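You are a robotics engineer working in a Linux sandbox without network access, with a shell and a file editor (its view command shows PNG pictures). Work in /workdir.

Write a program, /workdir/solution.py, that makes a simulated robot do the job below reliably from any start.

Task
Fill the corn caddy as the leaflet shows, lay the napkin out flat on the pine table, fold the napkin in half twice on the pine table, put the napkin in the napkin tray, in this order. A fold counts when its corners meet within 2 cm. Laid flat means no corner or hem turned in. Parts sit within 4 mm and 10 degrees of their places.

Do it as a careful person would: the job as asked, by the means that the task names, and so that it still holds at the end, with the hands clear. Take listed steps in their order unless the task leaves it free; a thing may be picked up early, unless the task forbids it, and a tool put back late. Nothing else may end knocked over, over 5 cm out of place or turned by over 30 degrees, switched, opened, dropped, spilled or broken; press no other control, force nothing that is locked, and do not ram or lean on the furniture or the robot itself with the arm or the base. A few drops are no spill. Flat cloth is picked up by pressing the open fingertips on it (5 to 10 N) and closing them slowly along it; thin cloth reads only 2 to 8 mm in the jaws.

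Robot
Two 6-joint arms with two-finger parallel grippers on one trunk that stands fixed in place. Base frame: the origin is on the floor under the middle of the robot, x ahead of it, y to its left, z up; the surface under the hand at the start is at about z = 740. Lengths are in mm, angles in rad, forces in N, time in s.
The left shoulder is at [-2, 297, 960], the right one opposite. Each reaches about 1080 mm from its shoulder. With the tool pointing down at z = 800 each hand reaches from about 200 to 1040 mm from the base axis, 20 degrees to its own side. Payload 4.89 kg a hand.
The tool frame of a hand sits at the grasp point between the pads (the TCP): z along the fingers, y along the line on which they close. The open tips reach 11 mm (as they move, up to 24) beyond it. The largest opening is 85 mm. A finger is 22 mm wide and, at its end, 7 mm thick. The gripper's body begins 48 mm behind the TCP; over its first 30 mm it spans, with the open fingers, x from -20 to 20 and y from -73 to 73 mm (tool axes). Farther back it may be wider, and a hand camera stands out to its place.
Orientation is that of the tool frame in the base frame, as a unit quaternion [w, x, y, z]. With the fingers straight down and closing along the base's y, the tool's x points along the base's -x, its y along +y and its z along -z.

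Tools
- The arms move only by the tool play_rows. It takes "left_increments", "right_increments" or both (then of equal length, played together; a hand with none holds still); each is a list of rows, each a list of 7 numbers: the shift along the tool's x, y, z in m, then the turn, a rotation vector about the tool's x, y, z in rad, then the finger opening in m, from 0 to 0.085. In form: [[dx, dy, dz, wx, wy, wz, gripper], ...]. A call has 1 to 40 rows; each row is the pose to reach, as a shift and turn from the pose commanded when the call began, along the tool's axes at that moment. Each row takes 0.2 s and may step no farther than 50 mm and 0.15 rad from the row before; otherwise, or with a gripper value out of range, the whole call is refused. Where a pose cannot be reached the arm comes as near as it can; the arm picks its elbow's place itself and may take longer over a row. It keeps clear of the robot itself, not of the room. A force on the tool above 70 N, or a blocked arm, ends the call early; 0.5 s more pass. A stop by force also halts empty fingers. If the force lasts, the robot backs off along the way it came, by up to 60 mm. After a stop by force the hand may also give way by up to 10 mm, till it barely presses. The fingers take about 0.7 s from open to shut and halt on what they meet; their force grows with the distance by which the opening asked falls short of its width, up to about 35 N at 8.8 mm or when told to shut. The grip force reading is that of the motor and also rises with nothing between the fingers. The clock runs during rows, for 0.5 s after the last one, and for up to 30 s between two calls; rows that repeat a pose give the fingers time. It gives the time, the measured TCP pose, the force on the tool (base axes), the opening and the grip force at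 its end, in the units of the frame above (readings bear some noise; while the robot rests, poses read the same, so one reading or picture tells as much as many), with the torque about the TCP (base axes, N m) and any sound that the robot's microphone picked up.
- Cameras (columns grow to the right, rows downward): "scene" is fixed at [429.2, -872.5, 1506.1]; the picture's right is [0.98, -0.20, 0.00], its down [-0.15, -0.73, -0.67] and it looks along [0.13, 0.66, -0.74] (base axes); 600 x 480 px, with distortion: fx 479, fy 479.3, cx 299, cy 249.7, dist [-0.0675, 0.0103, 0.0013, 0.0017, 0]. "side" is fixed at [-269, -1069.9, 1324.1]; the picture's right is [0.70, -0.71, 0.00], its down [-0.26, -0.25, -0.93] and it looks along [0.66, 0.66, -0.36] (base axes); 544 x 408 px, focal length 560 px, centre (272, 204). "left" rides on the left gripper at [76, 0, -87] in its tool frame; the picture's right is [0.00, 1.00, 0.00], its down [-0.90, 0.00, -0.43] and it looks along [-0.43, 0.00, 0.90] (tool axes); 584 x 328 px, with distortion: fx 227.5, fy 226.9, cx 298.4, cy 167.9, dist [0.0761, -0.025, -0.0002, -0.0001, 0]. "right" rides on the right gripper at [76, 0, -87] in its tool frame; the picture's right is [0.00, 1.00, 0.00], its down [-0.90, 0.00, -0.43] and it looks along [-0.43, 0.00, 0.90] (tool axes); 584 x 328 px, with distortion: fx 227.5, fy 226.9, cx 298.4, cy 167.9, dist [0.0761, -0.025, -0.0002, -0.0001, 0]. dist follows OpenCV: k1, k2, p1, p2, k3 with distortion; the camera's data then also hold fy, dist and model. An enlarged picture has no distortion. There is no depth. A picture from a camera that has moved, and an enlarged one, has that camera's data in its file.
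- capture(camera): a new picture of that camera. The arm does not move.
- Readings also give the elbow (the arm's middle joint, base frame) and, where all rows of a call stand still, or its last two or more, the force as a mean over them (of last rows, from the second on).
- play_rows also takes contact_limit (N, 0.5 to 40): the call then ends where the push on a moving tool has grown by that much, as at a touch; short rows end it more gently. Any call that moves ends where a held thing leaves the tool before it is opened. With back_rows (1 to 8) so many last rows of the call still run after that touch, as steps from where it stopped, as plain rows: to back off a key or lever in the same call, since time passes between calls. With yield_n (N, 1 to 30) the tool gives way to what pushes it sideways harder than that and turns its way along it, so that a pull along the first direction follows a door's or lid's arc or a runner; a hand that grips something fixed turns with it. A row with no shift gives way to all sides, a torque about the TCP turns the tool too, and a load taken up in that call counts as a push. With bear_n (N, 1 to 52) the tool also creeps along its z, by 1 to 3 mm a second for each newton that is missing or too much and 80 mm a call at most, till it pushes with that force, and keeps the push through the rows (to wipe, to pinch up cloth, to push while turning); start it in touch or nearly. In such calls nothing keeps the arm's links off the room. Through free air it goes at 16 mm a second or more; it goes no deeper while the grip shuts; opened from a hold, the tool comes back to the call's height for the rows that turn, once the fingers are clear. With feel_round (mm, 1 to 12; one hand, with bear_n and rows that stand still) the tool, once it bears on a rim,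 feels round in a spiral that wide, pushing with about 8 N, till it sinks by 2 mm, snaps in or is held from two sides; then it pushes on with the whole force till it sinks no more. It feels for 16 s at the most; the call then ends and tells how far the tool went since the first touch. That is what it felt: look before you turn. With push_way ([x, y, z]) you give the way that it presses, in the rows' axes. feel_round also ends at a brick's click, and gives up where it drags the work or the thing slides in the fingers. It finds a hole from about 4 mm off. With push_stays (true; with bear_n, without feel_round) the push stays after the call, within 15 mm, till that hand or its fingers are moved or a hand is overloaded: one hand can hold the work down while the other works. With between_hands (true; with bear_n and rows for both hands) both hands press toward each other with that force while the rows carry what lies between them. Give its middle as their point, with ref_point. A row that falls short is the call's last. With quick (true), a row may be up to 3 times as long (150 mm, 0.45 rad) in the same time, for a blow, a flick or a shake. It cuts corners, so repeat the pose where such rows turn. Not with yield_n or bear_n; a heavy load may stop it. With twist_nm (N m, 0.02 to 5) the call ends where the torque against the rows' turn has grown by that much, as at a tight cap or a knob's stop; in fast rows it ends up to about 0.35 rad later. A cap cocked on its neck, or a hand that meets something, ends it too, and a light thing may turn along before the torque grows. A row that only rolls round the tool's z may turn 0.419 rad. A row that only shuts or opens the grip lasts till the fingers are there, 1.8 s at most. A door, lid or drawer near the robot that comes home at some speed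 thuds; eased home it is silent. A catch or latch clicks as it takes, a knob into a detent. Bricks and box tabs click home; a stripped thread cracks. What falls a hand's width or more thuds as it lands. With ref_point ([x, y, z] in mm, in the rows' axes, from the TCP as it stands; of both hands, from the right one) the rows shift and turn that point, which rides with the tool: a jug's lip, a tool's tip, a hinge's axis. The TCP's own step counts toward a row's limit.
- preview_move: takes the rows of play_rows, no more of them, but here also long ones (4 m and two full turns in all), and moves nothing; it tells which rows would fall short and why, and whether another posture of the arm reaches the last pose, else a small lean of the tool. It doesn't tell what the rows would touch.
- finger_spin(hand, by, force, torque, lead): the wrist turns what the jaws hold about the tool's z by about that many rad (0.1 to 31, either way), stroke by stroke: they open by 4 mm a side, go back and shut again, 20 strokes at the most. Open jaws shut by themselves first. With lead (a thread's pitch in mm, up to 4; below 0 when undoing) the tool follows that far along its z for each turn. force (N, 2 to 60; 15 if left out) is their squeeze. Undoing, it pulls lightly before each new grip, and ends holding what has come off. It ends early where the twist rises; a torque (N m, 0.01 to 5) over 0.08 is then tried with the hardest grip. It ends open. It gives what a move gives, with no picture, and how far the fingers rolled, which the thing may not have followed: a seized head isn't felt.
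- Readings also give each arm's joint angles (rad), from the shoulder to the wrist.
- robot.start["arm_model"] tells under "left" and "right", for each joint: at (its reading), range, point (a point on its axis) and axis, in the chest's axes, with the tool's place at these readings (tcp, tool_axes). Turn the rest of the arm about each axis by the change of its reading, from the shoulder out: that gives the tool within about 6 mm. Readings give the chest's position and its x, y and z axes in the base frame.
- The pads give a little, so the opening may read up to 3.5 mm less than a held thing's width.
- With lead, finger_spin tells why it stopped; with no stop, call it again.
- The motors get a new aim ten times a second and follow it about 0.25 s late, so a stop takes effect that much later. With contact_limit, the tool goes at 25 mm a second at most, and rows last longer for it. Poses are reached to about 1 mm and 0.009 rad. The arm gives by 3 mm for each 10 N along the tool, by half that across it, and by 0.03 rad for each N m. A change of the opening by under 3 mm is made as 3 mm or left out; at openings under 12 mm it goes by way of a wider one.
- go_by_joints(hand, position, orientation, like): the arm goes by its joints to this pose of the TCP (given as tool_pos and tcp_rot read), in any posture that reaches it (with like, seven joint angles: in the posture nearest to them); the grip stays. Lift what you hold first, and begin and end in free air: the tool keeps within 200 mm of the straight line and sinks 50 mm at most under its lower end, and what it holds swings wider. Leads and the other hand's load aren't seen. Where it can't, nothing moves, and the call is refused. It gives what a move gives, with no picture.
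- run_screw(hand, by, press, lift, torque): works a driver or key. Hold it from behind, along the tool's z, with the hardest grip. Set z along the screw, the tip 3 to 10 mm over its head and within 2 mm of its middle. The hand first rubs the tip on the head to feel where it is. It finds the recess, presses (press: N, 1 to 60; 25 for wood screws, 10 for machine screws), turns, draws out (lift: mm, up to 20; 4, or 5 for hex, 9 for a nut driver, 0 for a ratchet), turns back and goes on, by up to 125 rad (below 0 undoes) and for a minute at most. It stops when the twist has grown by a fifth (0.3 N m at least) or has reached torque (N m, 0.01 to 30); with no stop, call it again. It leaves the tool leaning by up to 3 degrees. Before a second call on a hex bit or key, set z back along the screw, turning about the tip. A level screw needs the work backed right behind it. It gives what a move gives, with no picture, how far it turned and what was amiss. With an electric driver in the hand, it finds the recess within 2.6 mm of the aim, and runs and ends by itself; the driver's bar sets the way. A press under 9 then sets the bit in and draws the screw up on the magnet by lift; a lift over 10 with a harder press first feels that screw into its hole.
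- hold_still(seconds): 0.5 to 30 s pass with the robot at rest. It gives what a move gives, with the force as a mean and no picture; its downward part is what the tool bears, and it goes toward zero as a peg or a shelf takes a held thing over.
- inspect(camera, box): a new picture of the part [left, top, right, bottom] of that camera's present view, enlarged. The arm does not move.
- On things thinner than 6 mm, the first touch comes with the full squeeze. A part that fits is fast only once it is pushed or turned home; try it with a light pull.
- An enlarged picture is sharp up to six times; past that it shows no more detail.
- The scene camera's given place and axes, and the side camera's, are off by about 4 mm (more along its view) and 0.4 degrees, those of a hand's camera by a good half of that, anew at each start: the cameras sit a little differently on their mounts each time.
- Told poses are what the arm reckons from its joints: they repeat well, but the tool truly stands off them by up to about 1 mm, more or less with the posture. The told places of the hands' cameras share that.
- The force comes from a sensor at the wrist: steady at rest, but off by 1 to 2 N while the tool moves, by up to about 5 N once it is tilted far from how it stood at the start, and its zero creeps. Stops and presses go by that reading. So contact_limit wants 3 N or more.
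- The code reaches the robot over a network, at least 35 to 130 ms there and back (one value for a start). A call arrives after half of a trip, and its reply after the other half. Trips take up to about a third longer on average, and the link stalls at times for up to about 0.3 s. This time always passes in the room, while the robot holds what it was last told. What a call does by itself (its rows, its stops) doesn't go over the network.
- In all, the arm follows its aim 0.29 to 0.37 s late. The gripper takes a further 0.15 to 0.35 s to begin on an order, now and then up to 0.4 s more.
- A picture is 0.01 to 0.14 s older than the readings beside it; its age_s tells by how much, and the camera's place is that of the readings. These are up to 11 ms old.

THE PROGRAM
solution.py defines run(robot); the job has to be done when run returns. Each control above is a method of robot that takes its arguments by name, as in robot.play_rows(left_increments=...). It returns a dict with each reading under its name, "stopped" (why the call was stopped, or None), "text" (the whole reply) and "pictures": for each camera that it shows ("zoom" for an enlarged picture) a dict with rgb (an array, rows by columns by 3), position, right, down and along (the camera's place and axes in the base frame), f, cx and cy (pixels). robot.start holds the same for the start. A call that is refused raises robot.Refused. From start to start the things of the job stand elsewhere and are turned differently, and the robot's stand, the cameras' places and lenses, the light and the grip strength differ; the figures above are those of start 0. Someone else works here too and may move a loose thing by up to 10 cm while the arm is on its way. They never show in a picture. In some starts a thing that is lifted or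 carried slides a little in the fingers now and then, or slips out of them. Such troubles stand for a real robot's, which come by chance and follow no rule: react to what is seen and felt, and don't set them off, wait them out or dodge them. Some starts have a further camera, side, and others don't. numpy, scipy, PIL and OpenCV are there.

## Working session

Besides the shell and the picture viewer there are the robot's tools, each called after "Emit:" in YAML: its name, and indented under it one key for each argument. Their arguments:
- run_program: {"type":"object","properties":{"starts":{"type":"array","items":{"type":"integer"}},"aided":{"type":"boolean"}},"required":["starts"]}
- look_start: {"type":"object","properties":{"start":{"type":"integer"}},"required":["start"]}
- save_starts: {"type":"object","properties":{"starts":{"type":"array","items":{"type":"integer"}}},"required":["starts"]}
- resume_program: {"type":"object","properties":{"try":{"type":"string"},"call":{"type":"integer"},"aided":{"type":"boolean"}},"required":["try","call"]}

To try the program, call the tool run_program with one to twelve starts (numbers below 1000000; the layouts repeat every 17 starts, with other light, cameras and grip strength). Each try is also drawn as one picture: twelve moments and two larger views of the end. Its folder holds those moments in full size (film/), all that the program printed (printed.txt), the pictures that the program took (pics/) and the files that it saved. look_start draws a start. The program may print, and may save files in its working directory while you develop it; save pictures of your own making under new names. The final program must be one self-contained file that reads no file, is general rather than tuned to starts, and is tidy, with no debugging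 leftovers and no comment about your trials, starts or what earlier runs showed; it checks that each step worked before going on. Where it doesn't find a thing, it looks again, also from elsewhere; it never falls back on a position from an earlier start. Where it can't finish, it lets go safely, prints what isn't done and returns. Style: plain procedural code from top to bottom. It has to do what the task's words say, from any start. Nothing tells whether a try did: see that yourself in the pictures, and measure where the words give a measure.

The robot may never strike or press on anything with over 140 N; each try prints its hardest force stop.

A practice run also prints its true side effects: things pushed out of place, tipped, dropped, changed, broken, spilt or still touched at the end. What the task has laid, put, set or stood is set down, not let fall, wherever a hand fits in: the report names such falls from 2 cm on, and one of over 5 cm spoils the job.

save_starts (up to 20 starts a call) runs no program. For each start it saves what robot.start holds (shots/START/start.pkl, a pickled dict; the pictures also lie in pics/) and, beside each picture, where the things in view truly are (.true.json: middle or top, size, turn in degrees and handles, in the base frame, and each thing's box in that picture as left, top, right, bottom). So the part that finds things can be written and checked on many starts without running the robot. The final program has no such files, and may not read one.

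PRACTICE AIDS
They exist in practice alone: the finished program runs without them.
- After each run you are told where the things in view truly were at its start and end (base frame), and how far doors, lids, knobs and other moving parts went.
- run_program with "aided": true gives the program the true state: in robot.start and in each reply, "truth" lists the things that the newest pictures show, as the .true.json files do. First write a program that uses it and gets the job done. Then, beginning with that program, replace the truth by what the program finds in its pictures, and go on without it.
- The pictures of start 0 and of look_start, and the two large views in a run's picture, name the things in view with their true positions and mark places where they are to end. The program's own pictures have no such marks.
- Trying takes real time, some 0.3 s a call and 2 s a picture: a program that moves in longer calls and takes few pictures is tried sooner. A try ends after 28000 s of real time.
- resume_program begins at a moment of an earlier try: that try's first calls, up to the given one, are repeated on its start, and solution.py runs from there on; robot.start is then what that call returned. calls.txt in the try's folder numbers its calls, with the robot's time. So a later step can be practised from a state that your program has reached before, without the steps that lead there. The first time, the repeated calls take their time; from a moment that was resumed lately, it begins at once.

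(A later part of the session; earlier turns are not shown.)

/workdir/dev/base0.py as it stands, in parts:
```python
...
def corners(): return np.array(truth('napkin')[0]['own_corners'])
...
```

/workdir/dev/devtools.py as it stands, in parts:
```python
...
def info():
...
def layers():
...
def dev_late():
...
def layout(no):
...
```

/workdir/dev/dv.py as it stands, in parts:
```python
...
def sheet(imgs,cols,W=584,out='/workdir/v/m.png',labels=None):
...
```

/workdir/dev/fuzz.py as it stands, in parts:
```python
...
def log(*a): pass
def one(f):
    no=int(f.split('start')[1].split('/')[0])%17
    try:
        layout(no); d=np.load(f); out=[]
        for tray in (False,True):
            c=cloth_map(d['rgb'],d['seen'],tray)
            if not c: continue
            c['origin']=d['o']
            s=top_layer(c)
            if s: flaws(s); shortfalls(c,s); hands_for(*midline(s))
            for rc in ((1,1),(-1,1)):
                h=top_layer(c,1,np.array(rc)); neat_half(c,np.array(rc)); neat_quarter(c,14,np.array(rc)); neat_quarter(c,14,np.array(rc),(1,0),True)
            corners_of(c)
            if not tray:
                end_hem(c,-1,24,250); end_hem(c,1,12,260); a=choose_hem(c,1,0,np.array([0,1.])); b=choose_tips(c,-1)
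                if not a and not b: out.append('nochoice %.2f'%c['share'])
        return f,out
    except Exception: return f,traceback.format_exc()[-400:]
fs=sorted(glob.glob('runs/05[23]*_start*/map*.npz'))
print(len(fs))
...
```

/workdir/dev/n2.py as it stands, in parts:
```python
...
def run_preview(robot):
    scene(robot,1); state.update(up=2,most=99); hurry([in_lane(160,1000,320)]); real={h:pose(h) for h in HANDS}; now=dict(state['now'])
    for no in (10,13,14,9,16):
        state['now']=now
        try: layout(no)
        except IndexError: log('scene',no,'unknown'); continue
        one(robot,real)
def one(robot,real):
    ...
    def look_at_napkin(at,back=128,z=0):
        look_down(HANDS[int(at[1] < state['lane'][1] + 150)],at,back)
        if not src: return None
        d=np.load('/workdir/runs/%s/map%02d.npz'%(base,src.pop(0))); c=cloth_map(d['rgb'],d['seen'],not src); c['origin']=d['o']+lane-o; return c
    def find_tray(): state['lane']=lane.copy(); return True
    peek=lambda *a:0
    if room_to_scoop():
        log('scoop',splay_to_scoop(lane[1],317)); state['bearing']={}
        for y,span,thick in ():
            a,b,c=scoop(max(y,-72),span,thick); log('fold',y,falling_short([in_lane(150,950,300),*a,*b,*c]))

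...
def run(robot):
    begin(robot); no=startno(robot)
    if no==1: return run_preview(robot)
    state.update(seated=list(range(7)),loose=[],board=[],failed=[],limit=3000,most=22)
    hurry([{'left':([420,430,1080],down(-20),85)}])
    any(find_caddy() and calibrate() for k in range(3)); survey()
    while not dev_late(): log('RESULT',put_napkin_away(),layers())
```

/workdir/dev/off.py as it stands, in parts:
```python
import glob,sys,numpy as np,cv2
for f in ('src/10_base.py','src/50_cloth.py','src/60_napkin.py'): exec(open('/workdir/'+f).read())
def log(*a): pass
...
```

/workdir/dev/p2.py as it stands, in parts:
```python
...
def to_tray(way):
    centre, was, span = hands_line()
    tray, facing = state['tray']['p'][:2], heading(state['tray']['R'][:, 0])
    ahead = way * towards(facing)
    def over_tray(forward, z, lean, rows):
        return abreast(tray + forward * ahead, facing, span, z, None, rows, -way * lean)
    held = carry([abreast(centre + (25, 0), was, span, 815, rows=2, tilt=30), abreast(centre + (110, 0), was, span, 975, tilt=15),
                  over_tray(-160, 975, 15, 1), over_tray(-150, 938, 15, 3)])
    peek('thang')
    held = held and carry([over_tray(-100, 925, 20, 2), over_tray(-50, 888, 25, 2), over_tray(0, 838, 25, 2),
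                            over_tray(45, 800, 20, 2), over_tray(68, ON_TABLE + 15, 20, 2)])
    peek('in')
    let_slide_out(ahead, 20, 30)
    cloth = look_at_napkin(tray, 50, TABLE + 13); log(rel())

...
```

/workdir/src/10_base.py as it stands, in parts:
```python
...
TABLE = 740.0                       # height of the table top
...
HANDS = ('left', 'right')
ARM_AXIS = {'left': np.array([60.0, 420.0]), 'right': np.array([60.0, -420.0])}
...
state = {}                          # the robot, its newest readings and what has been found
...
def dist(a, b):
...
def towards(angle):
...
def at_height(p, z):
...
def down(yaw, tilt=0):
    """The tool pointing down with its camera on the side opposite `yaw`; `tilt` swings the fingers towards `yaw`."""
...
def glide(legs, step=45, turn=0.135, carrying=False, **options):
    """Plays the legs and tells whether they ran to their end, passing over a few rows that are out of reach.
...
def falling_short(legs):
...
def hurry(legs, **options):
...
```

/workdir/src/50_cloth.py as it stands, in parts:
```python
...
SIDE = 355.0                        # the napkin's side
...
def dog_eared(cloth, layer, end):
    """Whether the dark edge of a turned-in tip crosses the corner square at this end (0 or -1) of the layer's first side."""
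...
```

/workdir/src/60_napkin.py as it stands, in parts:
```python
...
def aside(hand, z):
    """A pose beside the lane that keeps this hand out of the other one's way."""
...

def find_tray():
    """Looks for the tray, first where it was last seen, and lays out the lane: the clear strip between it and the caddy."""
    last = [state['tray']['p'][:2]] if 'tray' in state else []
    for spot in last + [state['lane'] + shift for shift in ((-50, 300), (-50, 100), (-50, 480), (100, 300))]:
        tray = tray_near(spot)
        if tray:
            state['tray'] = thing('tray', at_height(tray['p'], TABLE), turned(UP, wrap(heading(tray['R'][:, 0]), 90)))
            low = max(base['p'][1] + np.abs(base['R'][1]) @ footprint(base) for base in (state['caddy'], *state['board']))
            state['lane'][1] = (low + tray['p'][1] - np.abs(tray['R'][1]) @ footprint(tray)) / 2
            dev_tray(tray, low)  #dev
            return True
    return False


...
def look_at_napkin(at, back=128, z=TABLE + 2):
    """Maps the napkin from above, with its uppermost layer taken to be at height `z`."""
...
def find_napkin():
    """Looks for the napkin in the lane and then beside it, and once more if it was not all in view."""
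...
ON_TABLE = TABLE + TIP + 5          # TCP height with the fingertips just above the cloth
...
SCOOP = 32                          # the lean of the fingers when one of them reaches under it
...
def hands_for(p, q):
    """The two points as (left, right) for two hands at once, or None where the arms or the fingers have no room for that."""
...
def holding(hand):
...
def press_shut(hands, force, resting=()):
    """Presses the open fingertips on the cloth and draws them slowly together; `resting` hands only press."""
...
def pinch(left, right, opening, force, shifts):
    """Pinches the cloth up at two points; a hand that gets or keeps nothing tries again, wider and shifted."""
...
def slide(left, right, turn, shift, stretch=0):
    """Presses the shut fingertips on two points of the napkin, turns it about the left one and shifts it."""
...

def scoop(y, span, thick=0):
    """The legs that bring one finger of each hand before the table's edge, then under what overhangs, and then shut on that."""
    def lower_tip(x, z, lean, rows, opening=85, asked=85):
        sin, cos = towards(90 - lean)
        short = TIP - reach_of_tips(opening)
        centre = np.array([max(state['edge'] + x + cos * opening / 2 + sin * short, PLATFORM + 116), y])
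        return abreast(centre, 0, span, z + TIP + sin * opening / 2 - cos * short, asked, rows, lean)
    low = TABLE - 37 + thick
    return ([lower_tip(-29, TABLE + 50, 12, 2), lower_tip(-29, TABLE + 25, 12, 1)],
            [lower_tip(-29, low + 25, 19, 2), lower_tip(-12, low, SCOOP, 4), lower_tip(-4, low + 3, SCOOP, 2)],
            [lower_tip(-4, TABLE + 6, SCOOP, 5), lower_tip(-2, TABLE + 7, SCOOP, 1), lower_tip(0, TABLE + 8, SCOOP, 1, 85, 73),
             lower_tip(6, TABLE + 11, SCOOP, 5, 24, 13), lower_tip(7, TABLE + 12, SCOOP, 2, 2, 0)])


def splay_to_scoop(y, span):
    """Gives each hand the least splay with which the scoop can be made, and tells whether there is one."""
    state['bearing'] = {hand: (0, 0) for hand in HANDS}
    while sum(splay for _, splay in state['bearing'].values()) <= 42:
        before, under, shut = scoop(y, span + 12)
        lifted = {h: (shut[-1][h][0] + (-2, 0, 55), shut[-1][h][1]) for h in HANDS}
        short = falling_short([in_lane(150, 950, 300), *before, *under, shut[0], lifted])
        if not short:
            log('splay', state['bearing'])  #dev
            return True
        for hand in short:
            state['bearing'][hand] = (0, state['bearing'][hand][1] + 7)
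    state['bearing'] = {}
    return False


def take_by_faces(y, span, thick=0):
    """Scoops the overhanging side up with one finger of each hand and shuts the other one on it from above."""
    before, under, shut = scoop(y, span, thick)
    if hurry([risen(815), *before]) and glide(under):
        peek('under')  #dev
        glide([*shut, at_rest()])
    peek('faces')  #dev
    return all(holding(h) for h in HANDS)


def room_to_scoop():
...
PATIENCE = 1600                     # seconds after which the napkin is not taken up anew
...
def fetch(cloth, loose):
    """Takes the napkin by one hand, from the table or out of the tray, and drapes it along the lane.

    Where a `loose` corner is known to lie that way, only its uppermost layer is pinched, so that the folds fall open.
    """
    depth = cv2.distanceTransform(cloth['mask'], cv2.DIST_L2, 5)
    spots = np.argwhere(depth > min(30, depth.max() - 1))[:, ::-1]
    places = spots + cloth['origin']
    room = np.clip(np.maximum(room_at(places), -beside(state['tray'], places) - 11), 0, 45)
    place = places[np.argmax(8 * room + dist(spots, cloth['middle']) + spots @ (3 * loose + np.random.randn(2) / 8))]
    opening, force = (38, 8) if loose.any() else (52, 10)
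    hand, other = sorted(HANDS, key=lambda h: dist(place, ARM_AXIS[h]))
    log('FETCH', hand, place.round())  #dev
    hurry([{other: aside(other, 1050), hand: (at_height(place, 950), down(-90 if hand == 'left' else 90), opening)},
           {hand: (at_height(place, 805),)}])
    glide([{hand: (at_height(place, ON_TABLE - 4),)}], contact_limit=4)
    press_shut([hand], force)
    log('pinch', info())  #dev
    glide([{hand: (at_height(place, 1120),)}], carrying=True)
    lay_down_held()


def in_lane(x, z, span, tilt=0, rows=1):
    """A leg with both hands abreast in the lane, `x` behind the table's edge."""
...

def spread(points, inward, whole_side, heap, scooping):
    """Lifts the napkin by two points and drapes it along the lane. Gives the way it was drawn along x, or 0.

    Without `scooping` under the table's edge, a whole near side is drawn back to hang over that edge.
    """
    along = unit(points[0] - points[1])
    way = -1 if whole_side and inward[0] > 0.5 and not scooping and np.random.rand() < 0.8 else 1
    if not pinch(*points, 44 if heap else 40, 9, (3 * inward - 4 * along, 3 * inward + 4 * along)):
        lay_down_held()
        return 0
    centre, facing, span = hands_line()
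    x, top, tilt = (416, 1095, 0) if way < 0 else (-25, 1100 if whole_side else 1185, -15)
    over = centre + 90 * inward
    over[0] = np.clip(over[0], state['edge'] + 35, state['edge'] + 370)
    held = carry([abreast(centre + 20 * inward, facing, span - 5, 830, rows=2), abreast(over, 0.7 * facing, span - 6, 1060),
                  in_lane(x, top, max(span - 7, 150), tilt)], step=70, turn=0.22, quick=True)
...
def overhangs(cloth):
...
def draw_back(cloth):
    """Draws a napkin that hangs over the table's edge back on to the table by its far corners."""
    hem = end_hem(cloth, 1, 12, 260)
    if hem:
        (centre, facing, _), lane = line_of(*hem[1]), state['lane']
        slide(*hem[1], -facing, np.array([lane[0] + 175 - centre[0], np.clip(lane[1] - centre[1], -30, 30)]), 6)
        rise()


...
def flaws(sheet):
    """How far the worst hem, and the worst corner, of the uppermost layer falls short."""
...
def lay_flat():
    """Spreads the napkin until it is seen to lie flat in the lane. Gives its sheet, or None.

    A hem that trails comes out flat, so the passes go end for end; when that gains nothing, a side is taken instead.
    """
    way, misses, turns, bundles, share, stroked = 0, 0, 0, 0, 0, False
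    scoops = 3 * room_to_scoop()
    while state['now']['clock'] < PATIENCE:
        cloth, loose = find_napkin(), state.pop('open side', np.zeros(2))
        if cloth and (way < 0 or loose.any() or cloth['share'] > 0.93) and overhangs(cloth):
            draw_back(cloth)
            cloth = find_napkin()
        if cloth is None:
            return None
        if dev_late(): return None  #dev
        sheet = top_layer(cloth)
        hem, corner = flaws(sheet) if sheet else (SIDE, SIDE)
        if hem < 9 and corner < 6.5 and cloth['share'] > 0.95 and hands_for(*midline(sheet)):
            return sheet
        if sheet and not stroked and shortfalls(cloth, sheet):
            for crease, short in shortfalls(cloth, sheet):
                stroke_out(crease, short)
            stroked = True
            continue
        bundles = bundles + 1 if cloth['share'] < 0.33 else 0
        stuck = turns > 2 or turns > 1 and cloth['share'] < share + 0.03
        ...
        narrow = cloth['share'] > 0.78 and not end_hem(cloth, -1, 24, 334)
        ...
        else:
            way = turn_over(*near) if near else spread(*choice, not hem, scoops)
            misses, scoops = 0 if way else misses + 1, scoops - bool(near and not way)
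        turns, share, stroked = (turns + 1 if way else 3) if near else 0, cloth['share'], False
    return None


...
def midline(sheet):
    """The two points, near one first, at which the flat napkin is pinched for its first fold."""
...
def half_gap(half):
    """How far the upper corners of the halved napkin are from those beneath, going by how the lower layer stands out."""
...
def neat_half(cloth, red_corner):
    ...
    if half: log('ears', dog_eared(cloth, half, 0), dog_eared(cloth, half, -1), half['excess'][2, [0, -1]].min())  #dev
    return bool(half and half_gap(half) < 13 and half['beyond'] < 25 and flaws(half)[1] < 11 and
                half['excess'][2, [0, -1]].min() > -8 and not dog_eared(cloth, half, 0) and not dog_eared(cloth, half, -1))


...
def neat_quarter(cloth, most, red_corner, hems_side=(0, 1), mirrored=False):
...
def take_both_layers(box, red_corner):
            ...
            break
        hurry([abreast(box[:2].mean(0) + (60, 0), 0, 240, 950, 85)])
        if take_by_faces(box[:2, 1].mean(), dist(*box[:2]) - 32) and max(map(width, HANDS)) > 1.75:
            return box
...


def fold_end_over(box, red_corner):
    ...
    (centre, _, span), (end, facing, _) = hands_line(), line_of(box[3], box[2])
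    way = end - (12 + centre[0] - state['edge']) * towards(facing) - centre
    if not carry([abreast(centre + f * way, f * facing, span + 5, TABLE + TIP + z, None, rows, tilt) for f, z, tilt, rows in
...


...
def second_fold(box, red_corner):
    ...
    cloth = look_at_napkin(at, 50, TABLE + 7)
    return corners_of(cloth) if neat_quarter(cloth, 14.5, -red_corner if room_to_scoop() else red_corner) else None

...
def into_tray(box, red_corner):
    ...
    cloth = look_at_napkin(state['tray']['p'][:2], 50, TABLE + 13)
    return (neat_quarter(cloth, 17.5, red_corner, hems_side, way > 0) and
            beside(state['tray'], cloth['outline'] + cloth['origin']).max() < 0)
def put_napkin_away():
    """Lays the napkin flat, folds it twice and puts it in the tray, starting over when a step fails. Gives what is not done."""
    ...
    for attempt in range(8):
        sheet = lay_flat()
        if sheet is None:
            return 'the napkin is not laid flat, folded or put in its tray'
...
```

View /workdir/v/m.png

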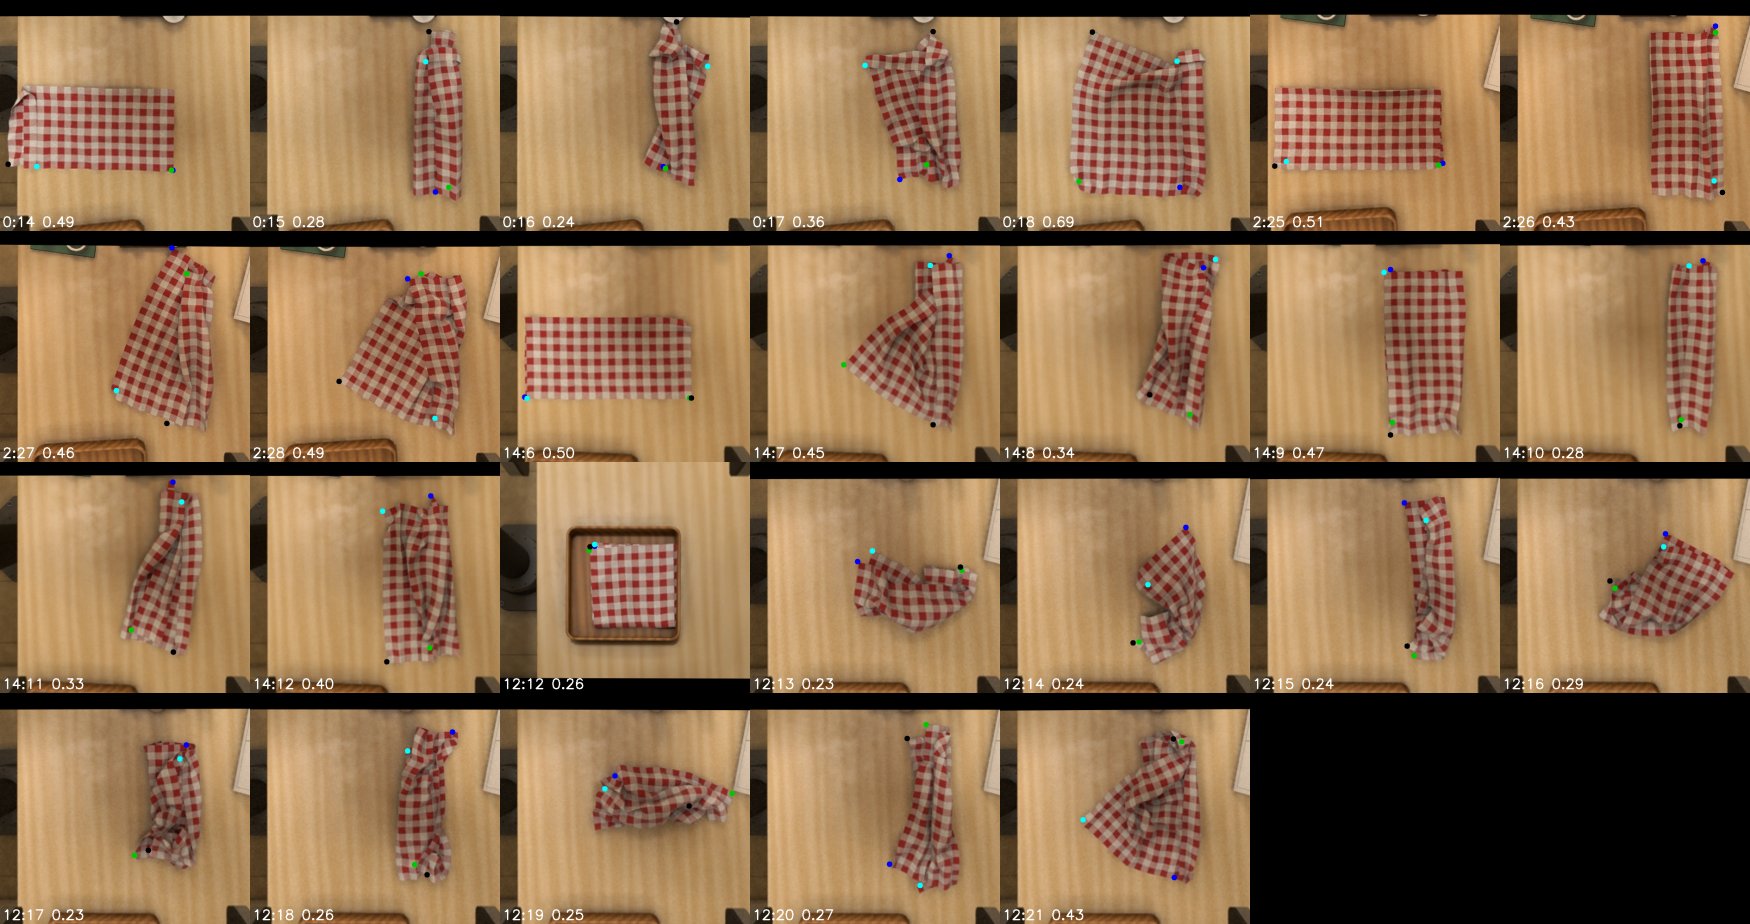

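```bash
cd /workdir; cp src/60_napkin.py dev/nap_v7.py; python3 - <<'E'
def sub(f,a,b):
    s=open(f).read(); assert s.count(a)==1,(s.count(a),a); open(f,'w').write(s.replace(a,b))
N='src/60_napkin.py'
# scoop with a lean of choice
sub(N,"def scoop(y, span, thick=0):","def scoop(y, span, thick=0, slope=SCOOP):")
s=open(N).read(); i=s.index("    return ([lower_tip(-29, TABLE + 50"); j=s.index("def splay_to_scoop")
s=s[:i]+s[i:j].replace('SCOOP','slope')+s[j:]; open(N,'w').write(s)
sub(N,'''def splay_to_scoop(y, span):''','''def too_cramped(y, span, slope=SCOOP):
    """The hands that have no room for this scoop."""
    before, under, shut = scoop(y, span + 12, 0, slope)
    lifted = {h: (shut[-1][h][0] + (-2, 0, 55), shut[-1][h][1]) for h in HANDS}
    return falling_short([in_lane(150, 950, 300), *before, *under, shut[0], lifted, *shut[-1:] * (slope > SCOOP)])


def splay_to_scoop(y, span):''')
sub(N,'''        before, under, shut = scoop(y, span + 12)
        lifted = {h: (shut[-1][h][0] + (-2, 0, 55), shut[-1][h][1]) for h in HANDS}
        short = falling_short([in_lane(150, 950, 300), *before, *under, shut[0], shut[-1], lifted])
'''.replace('shut[0], shut[-1], lifted','shut[0], lifted'),'''        short = too_cramped(y, span)
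''')
sub(N,"def take_by_faces(y, span, thick=0):","def take_by_faces(y, span, thick=0, slope=SCOOP):")
sub(N,"before, under, shut = scoop(y, span, thick)","before, under, shut = scoop(y, span, thick, slope)")
sub(N,'''        if take_by_faces(box[:2, 1].mean(), dist(*box[:2]) - 32) and max(map(width, HANDS)) > 1.75:''',
'''        y, span = box[:2, 1].mean(), dist(*box[:2]) - 32
        slope = next((slope for slope in (45, 39) if not too_cramped(y, span, slope)), SCOOP)
        log('slope', slope)  #dev
        if take_by_faces(y, span, 0, slope) and max(map(width, HANDS)) > 1.75:''')
sub(N,"way = end - (12 + centre[0] - state['edge']) * towards(facing) - centre","way = end - (28 + state['edge'] - centre[0]) * towards(facing) - centre")
# fetch
s=open(N).read(); i=s.index("    opening, force = (38, 8)"); j=s.index("    glide([{hand: (at_height(place, 1120),)}], carrying=True)")
s=s[:i]+'''    hand, other = sorted(HANDS, key=lambda h: dist(place, ARM_AXIS[h]))
    log('FETCH', hand, place.round())  #dev
    hurry([{other: aside(other, 1050), hand: (at_height(place, 950), down(-90 if hand == 'left' else 90), 52)}])
    for opening, force in ((33, 6), (41, 8), (52, 10))[0 if loose.any() else 2:]:
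        hurry([{hand: (at_height(place, 805),)}, {hand: (None, None, opening), 'rows': 2}])
        glide([{hand: (at_height(place, ON_TABLE - 4),)}], contact_limit=4)
        press_shut([hand], force)
        glide([{hand: (at_height(place, 805),), 'rows': 3}])
        log('pinch', info())  #dev
        if holding(hand):
            break
'''+s[j:]; open(N,'w').write(s)
# spread
sub(N,"def spread(points, inward, whole_side, heap, scooping):","def spread(points, inward, whole_side, heap, scooping, layered):")
sub(N,'''    Without `scooping` under''','''    A `layered` napkin is pinched narrowly, which leaves the lower layers out. Without `scooping` under''')
sub(N,"if not pinch(*points, 44 if heap else 40, 9, (","opening, force = (33, 7) if layered else (44, 9) if heap else (40, 9)\n    if not pinch(*points, opening, force, (")
sub(N,'''    """Draws a napkin that hangs over the table's edge back on to the table by its far corners."""''','''    """Draws the napkin away by its far corners: back from over the table's edge, or out of a pleat."""''')
sub(N,"        slide(*hem[1], -facing, np.array([lane[0] + 175 - centre[0], np.clip(lane[1] - centre[1], -30, 30)]), 6)",
"        away = max(lane[0] + 175 - centre[0], 25 + SIDE * min(1 - cloth['share'], 0.17))\n        slide(*hem[1], -facing, np.array([away, np.clip(lane[1] - centre[1], -30, 30)]), 6)")
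sub(N,'''    way, misses, turns, bundles, share, stroked = 0, 0, 0, 0, 0, False
    scoops = 3 * room_to_scoop()
''','''    way, misses, turns, bundles, tucks, share, stroked, pleated = 0, 0, 0, 0, 0, 0, False, False
    scoops, folded = 3 * room_to_scoop(), 'open side' in state
''')
sub(N,"        if cloth and (way < 0 or loose.any() or cloth['share'] > 0.93) and overhangs(cloth):\n            draw_back(cloth)\n            cloth = find_napkin()\n",
"        if cloth and (pleated and cloth['share'] > 0.8 or (way < 0 or cloth['share'] > 0.93) and overhangs(cloth)):\n            draw_back(cloth)\n            cloth, pleated = find_napkin(), False\n")
sub(N,"        if hem < 9 and corner < 6.5 and cloth['share'] > 0.95 and hands_for(*midline(sheet)):",
"        tucks += bool(sheet and not stroked and 9 <= hem < 16 and (sheet['excess'] < -7).sum() < 9)\n        if hem < (9 if tucks < 4 else 16) and corner < 6.5 and cloth['share'] > 0.95 and hands_for(*midline(sheet)):")
sub(N,"spread(*choice, not hem, scoops)","spread(*choice, not hem, scoops, folded and cloth['share'] < 0.53)")
sub(N,"        turns, share, stroked = (turns + 1","        pleated = bool(way > 0 and not scoops and hem and hem[1][0] < -0.8)\n        turns, share, stroked = (turns + 1")
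# checks
sub(N,"half_gap(half) < 13 and","half_gap(half) < 13 + state['slack'] and")
sub(N,"half['excess'][2, [0, -1]].min() > -8 and not dog_eared(cloth, half, 0) and not dog_eared(cloth, half, -1))","(half['excess'][2, [0, -1]] > (-9, -17)).all() and not dog_eared(cloth, half, 0) and not dog_eared(cloth, half, -1))")
sub(N,"neat_quarter(cloth, 14.5, ","neat_quarter(cloth, 15.5 + state['slack'], ")
sub(N,"neat_quarter(cloth, 17.5, ","neat_quarter(cloth, 18 + state['slack'] / 2, ")
sub(N,"    find_tray()\n    cloth = look_at_napkin(state['tray']['p'][:2], 50, TABLE + 13)","    cloth = look_at_napkin(tray, 50, TABLE + 13)")
sub(N,"        sheet = lay_flat()\n","        sheet, state['slack'] = lay_flat(), min(1.3 * attempt, 4)\n")
sub('dev/n2.py',"    while not dev_late(): log('RESULT',put_napkin_away(),layers())","""    log('RESULT',put_napkin_away(),layers())
    globals()['find_tray']=lambda:state.__setitem__('lane',lane.copy()) or True
    lane=state['lane'].copy()
    while not dev_late() and state['now']['clock']<PATIENCE: log('RESULT',put_napkin_away(),layers())""")
sub('dev/n2.py',"limit=3000","limit=2900")
sub('dev/n2.py',"for y,span,thick in ():\n            a,b,c=scoop(max(y,-72),span,thick); log('fold',y,falling_short([in_lane(150,950,300),*a,*b,*c]))","for sl in (45,39): log('fold',sl,too_cramped(-35,145,sl),too_cramped(-72,145,sl))")
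sub('dev/n2.py',"(10,13,14,9,16)","(10,16,8,4)")
sub('dev/fuzz.py',"layout(no); d","layout(no); state['slack']=0; d")
sub('dev/fuzz.py',"runs/05[23]*","runs/057*")
sub('dev/fuzz.py',"if s: flaws(s);","if s and 9<=flaws(s)[0]<16 and not tray: out.append(('tuck',int((s['excess']<-7).sum()),round(c['share'],3)))\n            if s: flaws(s);")
sub('dev/fuzz.py',"if not a and not b: out.append('nochoice %.2f'%c['share'])","")
E
./build.sh src/*.py dev/devtools.py dev/caddytools.py dev/n2.py; python3 dev/names.py; timeout 500 python3 dev/fuzz.py | cut -c6- | tail -30; sed -n '/^def lay_flat/,/^# ---/p' src/60_napkin.py
```

```text
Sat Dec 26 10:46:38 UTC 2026
twice dev_keep
twice run
undefined traceback 2179
undefined glob 2257
undefined V 2326
unused ['shot', 'scene_shot', 'corner_shots', 'resumed', 'tray_view', 'counter', 'rel', 'dev_save']
057_start11/map08.npz [('tuck', 15, np.float64(0.979))]
057_start11/map09.npz [('tuck', 12, np.float64(0.971))]
057_start11/map27.npz [('tuck', 41, np.float64(0.945))]
057_start14/map14.npz [('tuck', 8, np.float64(0.972))]
057_start14/map24.npz [('tuck', 34, np.float64(0.948))]
057_start14/map25.npz [('tuck', 34, np.float64(0.947))]
057_start14/map26.npz [('tuck', 26, np.float64(0.971))]
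057_start2/map17.npz [('tuck', 1, np.float64(0.974))]
057_start2/map32.npz [('tuck', 14, np.float64(1.012))]
057_start6/map07.npz [('tuck', 8, np.float64(0.963))]
057_start6/map08.npz [('tuck', 5, np.float64(0.932))]
057_start6/map09.npz [('tuck', 6, np.float64(0.962))]
057_start6/map10.npz [('tuck', 5, np.float64(0.966))]
057_start6/map16.npz [('tuck', 6, np.float64(0.935))]
057_start6/map17.npz [('tuck', 4, np.float64(0.923))]
057_start6/map18.npz [('tuck', 3, np.float64(0.924))]
057_start6/map19.npz [('tuck', 7, np.float64(0.97))]
057_start6/map20.npz [('tuck', 5, np.float64(0.934))]
057_start6/map22.npz [('tuck', 7, np.float64(0.979))]
057_start6/map23.npz [('tuck', 3, np.float64(0.941))]
057_start6/map24.npz [('tuck', 6, np.float64(0.971))]
057_start6/map25.npz [('tuck', 6, np.float64(0.969))]
057_start6/map27.npz [('tuck', 6, np.float64(0.976))]
057_start6/map28.npz [('tuck', 4, np.float64(0.967))]
057_start6/map29.npz [('tuck', 7, np.float64(0.976))]
057_start6/map31.npz [('tuck', 5, np.float64(0.927))]
057_start6/map33.npz [('tuck', 6, np.float64(0.978))]
057_start6/map34.npz [('tuck', 3, np.float64(0.949))]
057_start6/map35.npz [('tuck', 5, np.float64(0.976))]
057_start6/map36.npz [('tuck', 2, np.float64(0.969))]
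def lay_flat():
    """Spreads the napkin until it is seen to lie flat in the lane. Gives its sheet, or None.

    A hem that trails comes out flat, so the passes go end for end; when that gains nothing, a side is taken instead.
    """
    way, misses, turns, bundles, tucks, share, stroked, pleated = 0, 0, 0, 0, 0, 0, False, False
    scoops, folded = 3 * room_to_scoop(), 'open side' in state
    while state['now']['clock'] < PATIENCE:
        cloth, loose = find_napkin(), state.pop('open side', np.zeros(2))
        if cloth and (pleated and cloth['share'] > 0.8 or (way < 0 or cloth['share'] > 0.93) and overhangs(cloth)):
            draw_back(cloth)
            cloth, pleated = find_napkin(), False
        if cloth is None:
            return None
        if dev_late(): return None  #dev
        sheet = top_layer(cloth)
        hem, corner = flaws(sheet) if sheet else (SIDE, SIDE)
        tucks += bool(sheet and not stroked and 9 <= hem < 16 and (sheet['excess'] < -7).sum() < 9)
        if hem < (9 if tucks < 4 else 16) and corner < 6.5 and cloth['share'] > 0.95 and hands_for(*midline(sheet)):
            return sheet
        if sheet and not stroked and shortfalls(cloth, sheet):
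            for crease, short in shortfalls(cloth, sheet):
                stroke_out(crease, short)
            stroked = True
            continue
        bundles = bundles + 1 if cloth['share'] < 0.33 else 0
        stuck = turns > 2 or turns > 1 and cloth['share'] < share + 0.03
        near = scoops and not (stuck or loose.any()) and end_hem(cloth, -1, 24, 250 if cloth['share'] < 0.78 else 334)
        narrow = cloth['share'] > 0.78 and not end_hem(cloth, -1, 24, 334)
        hem = choose_hem(cloth, way, stuck and way or narrow, loose)
        choice = hem or not (loose.any() or bundles > 2) and choose_tips(cloth, way)
        log('TURN' if near else 'PASS', choice and not near and (choice[1].round(1), bool(choice[2]), not hem))  #dev
        if misses >= 2 or not (near or choice):
            fetch(cloth, np.array([-way, 0]) if bundles > 2 else loose)
            way, misses, bundles = 1, 0, 0
        else:
            way = turn_over(*near) if near else spread(*choice, not hem, scoops, folded and cloth['share'] < 0.53)
            misses, scoops = 0 if way else misses + 1, scoops - bool(near and not way)
        pleated = bool(way > 0 and not scoops and hem and hem[1][0] < -0.8)
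        turns, share, stroked = (turns + 1 if way else 3) if near else 0, cloth['share'], False
    return None


# ---------------------------------------------------------------- folding the napkin and putting it away
```

Emit:
run_program:
  starts: [1]
  aided: true

```text
start 1: the program ran to its end; ended at 3 s after 33 calls; force stops 0; side effects: none; picture: runs/058_start1/film.png
truly, at the start (base frame, mm): corn caddy middle [504.0, -323.0, 756.0], turned -90.0 degrees; salt shaker middle [671.0, -564.0, 757.0], turned 8.0 degrees; chili shaker middle [660.0, -464.0, 757.0], turned 171.0 degrees; lavender shaker middle [765.0, -459.0, 772.0], turned 2.0 degrees; butter cup middle [634.0, -326.0, 772.0], turned -105.0 degrees; butter cup lid middle [827.0, -289.0, 752.0], turned 101.0 degrees; corn holder middle [737.0, -273.0, 761.0], turned -146.0 degrees; corn holder middle [754.0, -222.0, 749.0], turned 2.0 degrees; napkin middle [686.0, 20.0, 762.0], its own corners [[660.0, -83.0, 741.0], [605.0, 23.0, 742.0], [780.0, 108.0, 741.0], [678.0, 28.0, 777.0]], 21% lying open; pine table top [798.0, -190.0, 740.0], turned 90.0 degrees; napkin tray top [548.0, 330.0, 746.0], turned -98.0 degrees; seasoning board middle [672.0, -307.0, 758.0], turned -90.0 degrees; napkin tray middle [548.0, 330.0, 755.0], turned -98.0 degrees
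truly, at the end (base frame, mm): corn caddy middle [504.0, -323.0, 756.0], turned -90.0 degrees; salt shaker middle [671.0, -564.0, 757.0], turned 8.0 degrees; chili shaker middle [660.0, -464.0, 757.0], turned 171.0 degrees; lavender shaker middle [765.0, -459.0, 772.0], turned 2.0 degrees; butter cup middle [634.0, -326.0, 772.0], turned -105.0 degrees; butter cup lid middle [827.0, -289.0, 752.0], turned 101.0 degrees; corn holder middle [737.0, -273.0, 761.0], turned -146.0 degrees; corn holder middle [754.0, -222.0, 749.0], turned 2.0 degrees; napkin middle [686.0, 20.0, 762.0], its own corners [[660.0, -83.0, 741.0], [605.0, 23.0, 742.0], [780.0, 108.0, 741.0], [678.0, 28.0, 777.0]], 21% lying open; pine table top [798.0, -190.0, 740.0], turned 90.0 degrees; napkin tray top [548.0, 330.0, 746.0], turned -98.0 degrees; napkin tray middle [548.0, 330.0, 755.0], turned -98.0 degrees; seasoning board middle [672.0, -307.0, 758.0], turned -90.0 degrees
```

```bash
cd /workdir; grep -vE 'zero|gap|ears|pinch|lifted|faces|under' runs/058_start1/log.txt | cut -d' ' -f2- | cut -c1-150 | head -120
```

```text
scene 1 403.0 [633.  -0.] [548. 330.] -8
scene 10 253.0 [ 483. -108.] [435. 234.] 19
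   pre right [ 263. -273.  810.] (row 5: the arm would meet the robot's body; short by 46.0 mm and 0.052 rad
   pre right [ 263. -270.  812.] (row 5: the arm would meet the robot's body; short by 28.0 mm and 0.035 rad
   pre right [ 263. -267.  812.] (row 5: the arm would meet the robot's body; short by 5.0 mm and 0.0 rad
   pre right [ 260. -264.  755.] (row 8: the arm would meet the robot's body; short by 15.0 mm and 0.052 rad
splay {'left': (0, 0), 'right': (0, 28)}
scoop True
   pre left [262.  44. 747.] (row 10: the arm would meet the robot's body; short by 4.0 mm and 0.122 rad
   pre right [ 262. -113.  747.] (row 10: the arm would meet the robot's body; short by 4.0 mm and 0.122 rad
   pre left [262.   7. 747.] (row 10: the arm would meet the robot's body; short by 4.0 mm and 0.122 rad
   pre right [ 262. -150.  747.] (row 10: the arm would meet the robot's body; short by 4.0 mm and 0.14 rad
fold 45 ['left', 'right'] ['left', 'right']
   pre left [263.  44. 746.] (row 10: the arm would meet the robot's body; short by 3.0 mm and 0.07 rad
   pre right [ 263. -114.  746.] (row 10: the arm would meet the robot's body; short by 3.0 mm and 0.07 rad
   pre left [263.   7. 746.] (row 10: the arm would meet the robot's body; short by 3.0 mm and 0.052 rad
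   pre right [ 263. -150.  746.] (row 10: the arm would meet the robot's body; short by 3.0 mm and 0.07 rad
fold 39 ['left', 'right'] ['left', 'right']
scene 16 303.0 [533. -92.] [442. 249.] 5
   pre right [ 313. -256.  810.] (row 5: the arm would meet the robot's body; short by 5.0 mm and 0.0 rad
   pre right [ 311. -253.  770.] (row 7: the arm would meet the robot's body; short by 10.0 mm and 0.035 rad
   pre right [ 315. -250.  746.] (row 10: the arm would meet the robot's body; short by 6.0 mm and 0.07 rad
splay {'left': (0, 0), 'right': (0, 21)}
scoop True
   pre right [ 317. -114.  743.] (row 13: the arm would meet the robot's body; short by 4.0 mm and 0.017 rad
   pre right [ 313. -150.  741.] (row 12: the arm would meet the robot's body; short by 1.0 mm and 0.052 rad
fold 45 ['right'] ['right']
fold 39 [] []
scene 8 353.0 [ 583. -110.] [535. 238.] 23
   pre right [ 362. -275.  769.] (row 7: the arm would meet the robot's body; short by 4.0 mm and 0.017 rad
   pre right [ 365. -272.  745.] (row 10: the arm would meet the robot's body; short by 3.0 mm and 0.035 rad
   pre right [ 345. -269.  830.] (row 20: the arm would meet the robot's body; short by 32.0 mm and 0.0 rad
splay {'left': (0, 0), 'right': (0, 21)}
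scoop True
   pre right [ 367. -113.  743.] (row 13: the arm would meet the robot's body; short by 4.0 mm and 0.017 rad
   pre right [ 367. -150.  743.] (row 13: the arm would meet the robot's body; short by 4.0 mm and 0.035 rad
fold 45 ['right'] ['right']
fold 39 [] []
scene 4 403.0 [633.  -5.] [568. 337.] 10
splay {'left': (0, 0), 'right': (0, 0)}
scoop True
   pre right [ 417. -114.  743.] (row 13: the arm would meet the robot's body; short by 4.0 mm and 0.035 rad
   pre right [ 417. -150.  743.] (row 13: the arm would meet the robot's body; short by 4.0 mm and 0.035 rad
fold 45 ['right'] ['right']
fold 39 [] []
```

```bash
cd /workdir && wc -l src/*.py && cat build.sh
```

```text
   207 src/10_base.py
   225 src/20_shapes.py
   231 src/30_finding.py
   172 src/35_survey.py
   338 src/40_caddy.py
   175 src/50_cloth.py
   783 src/60_napkin.py
    51 src/70_run.py
  2182 total
#!/bin/bash
# build.sh files... -> solution.py (dev build)
cd /workdir; cat "$@" | grep -v '^ *#real ' > solution.py; python3 -c "import ast;ast.parse(open('solution.py').read())" && date
```

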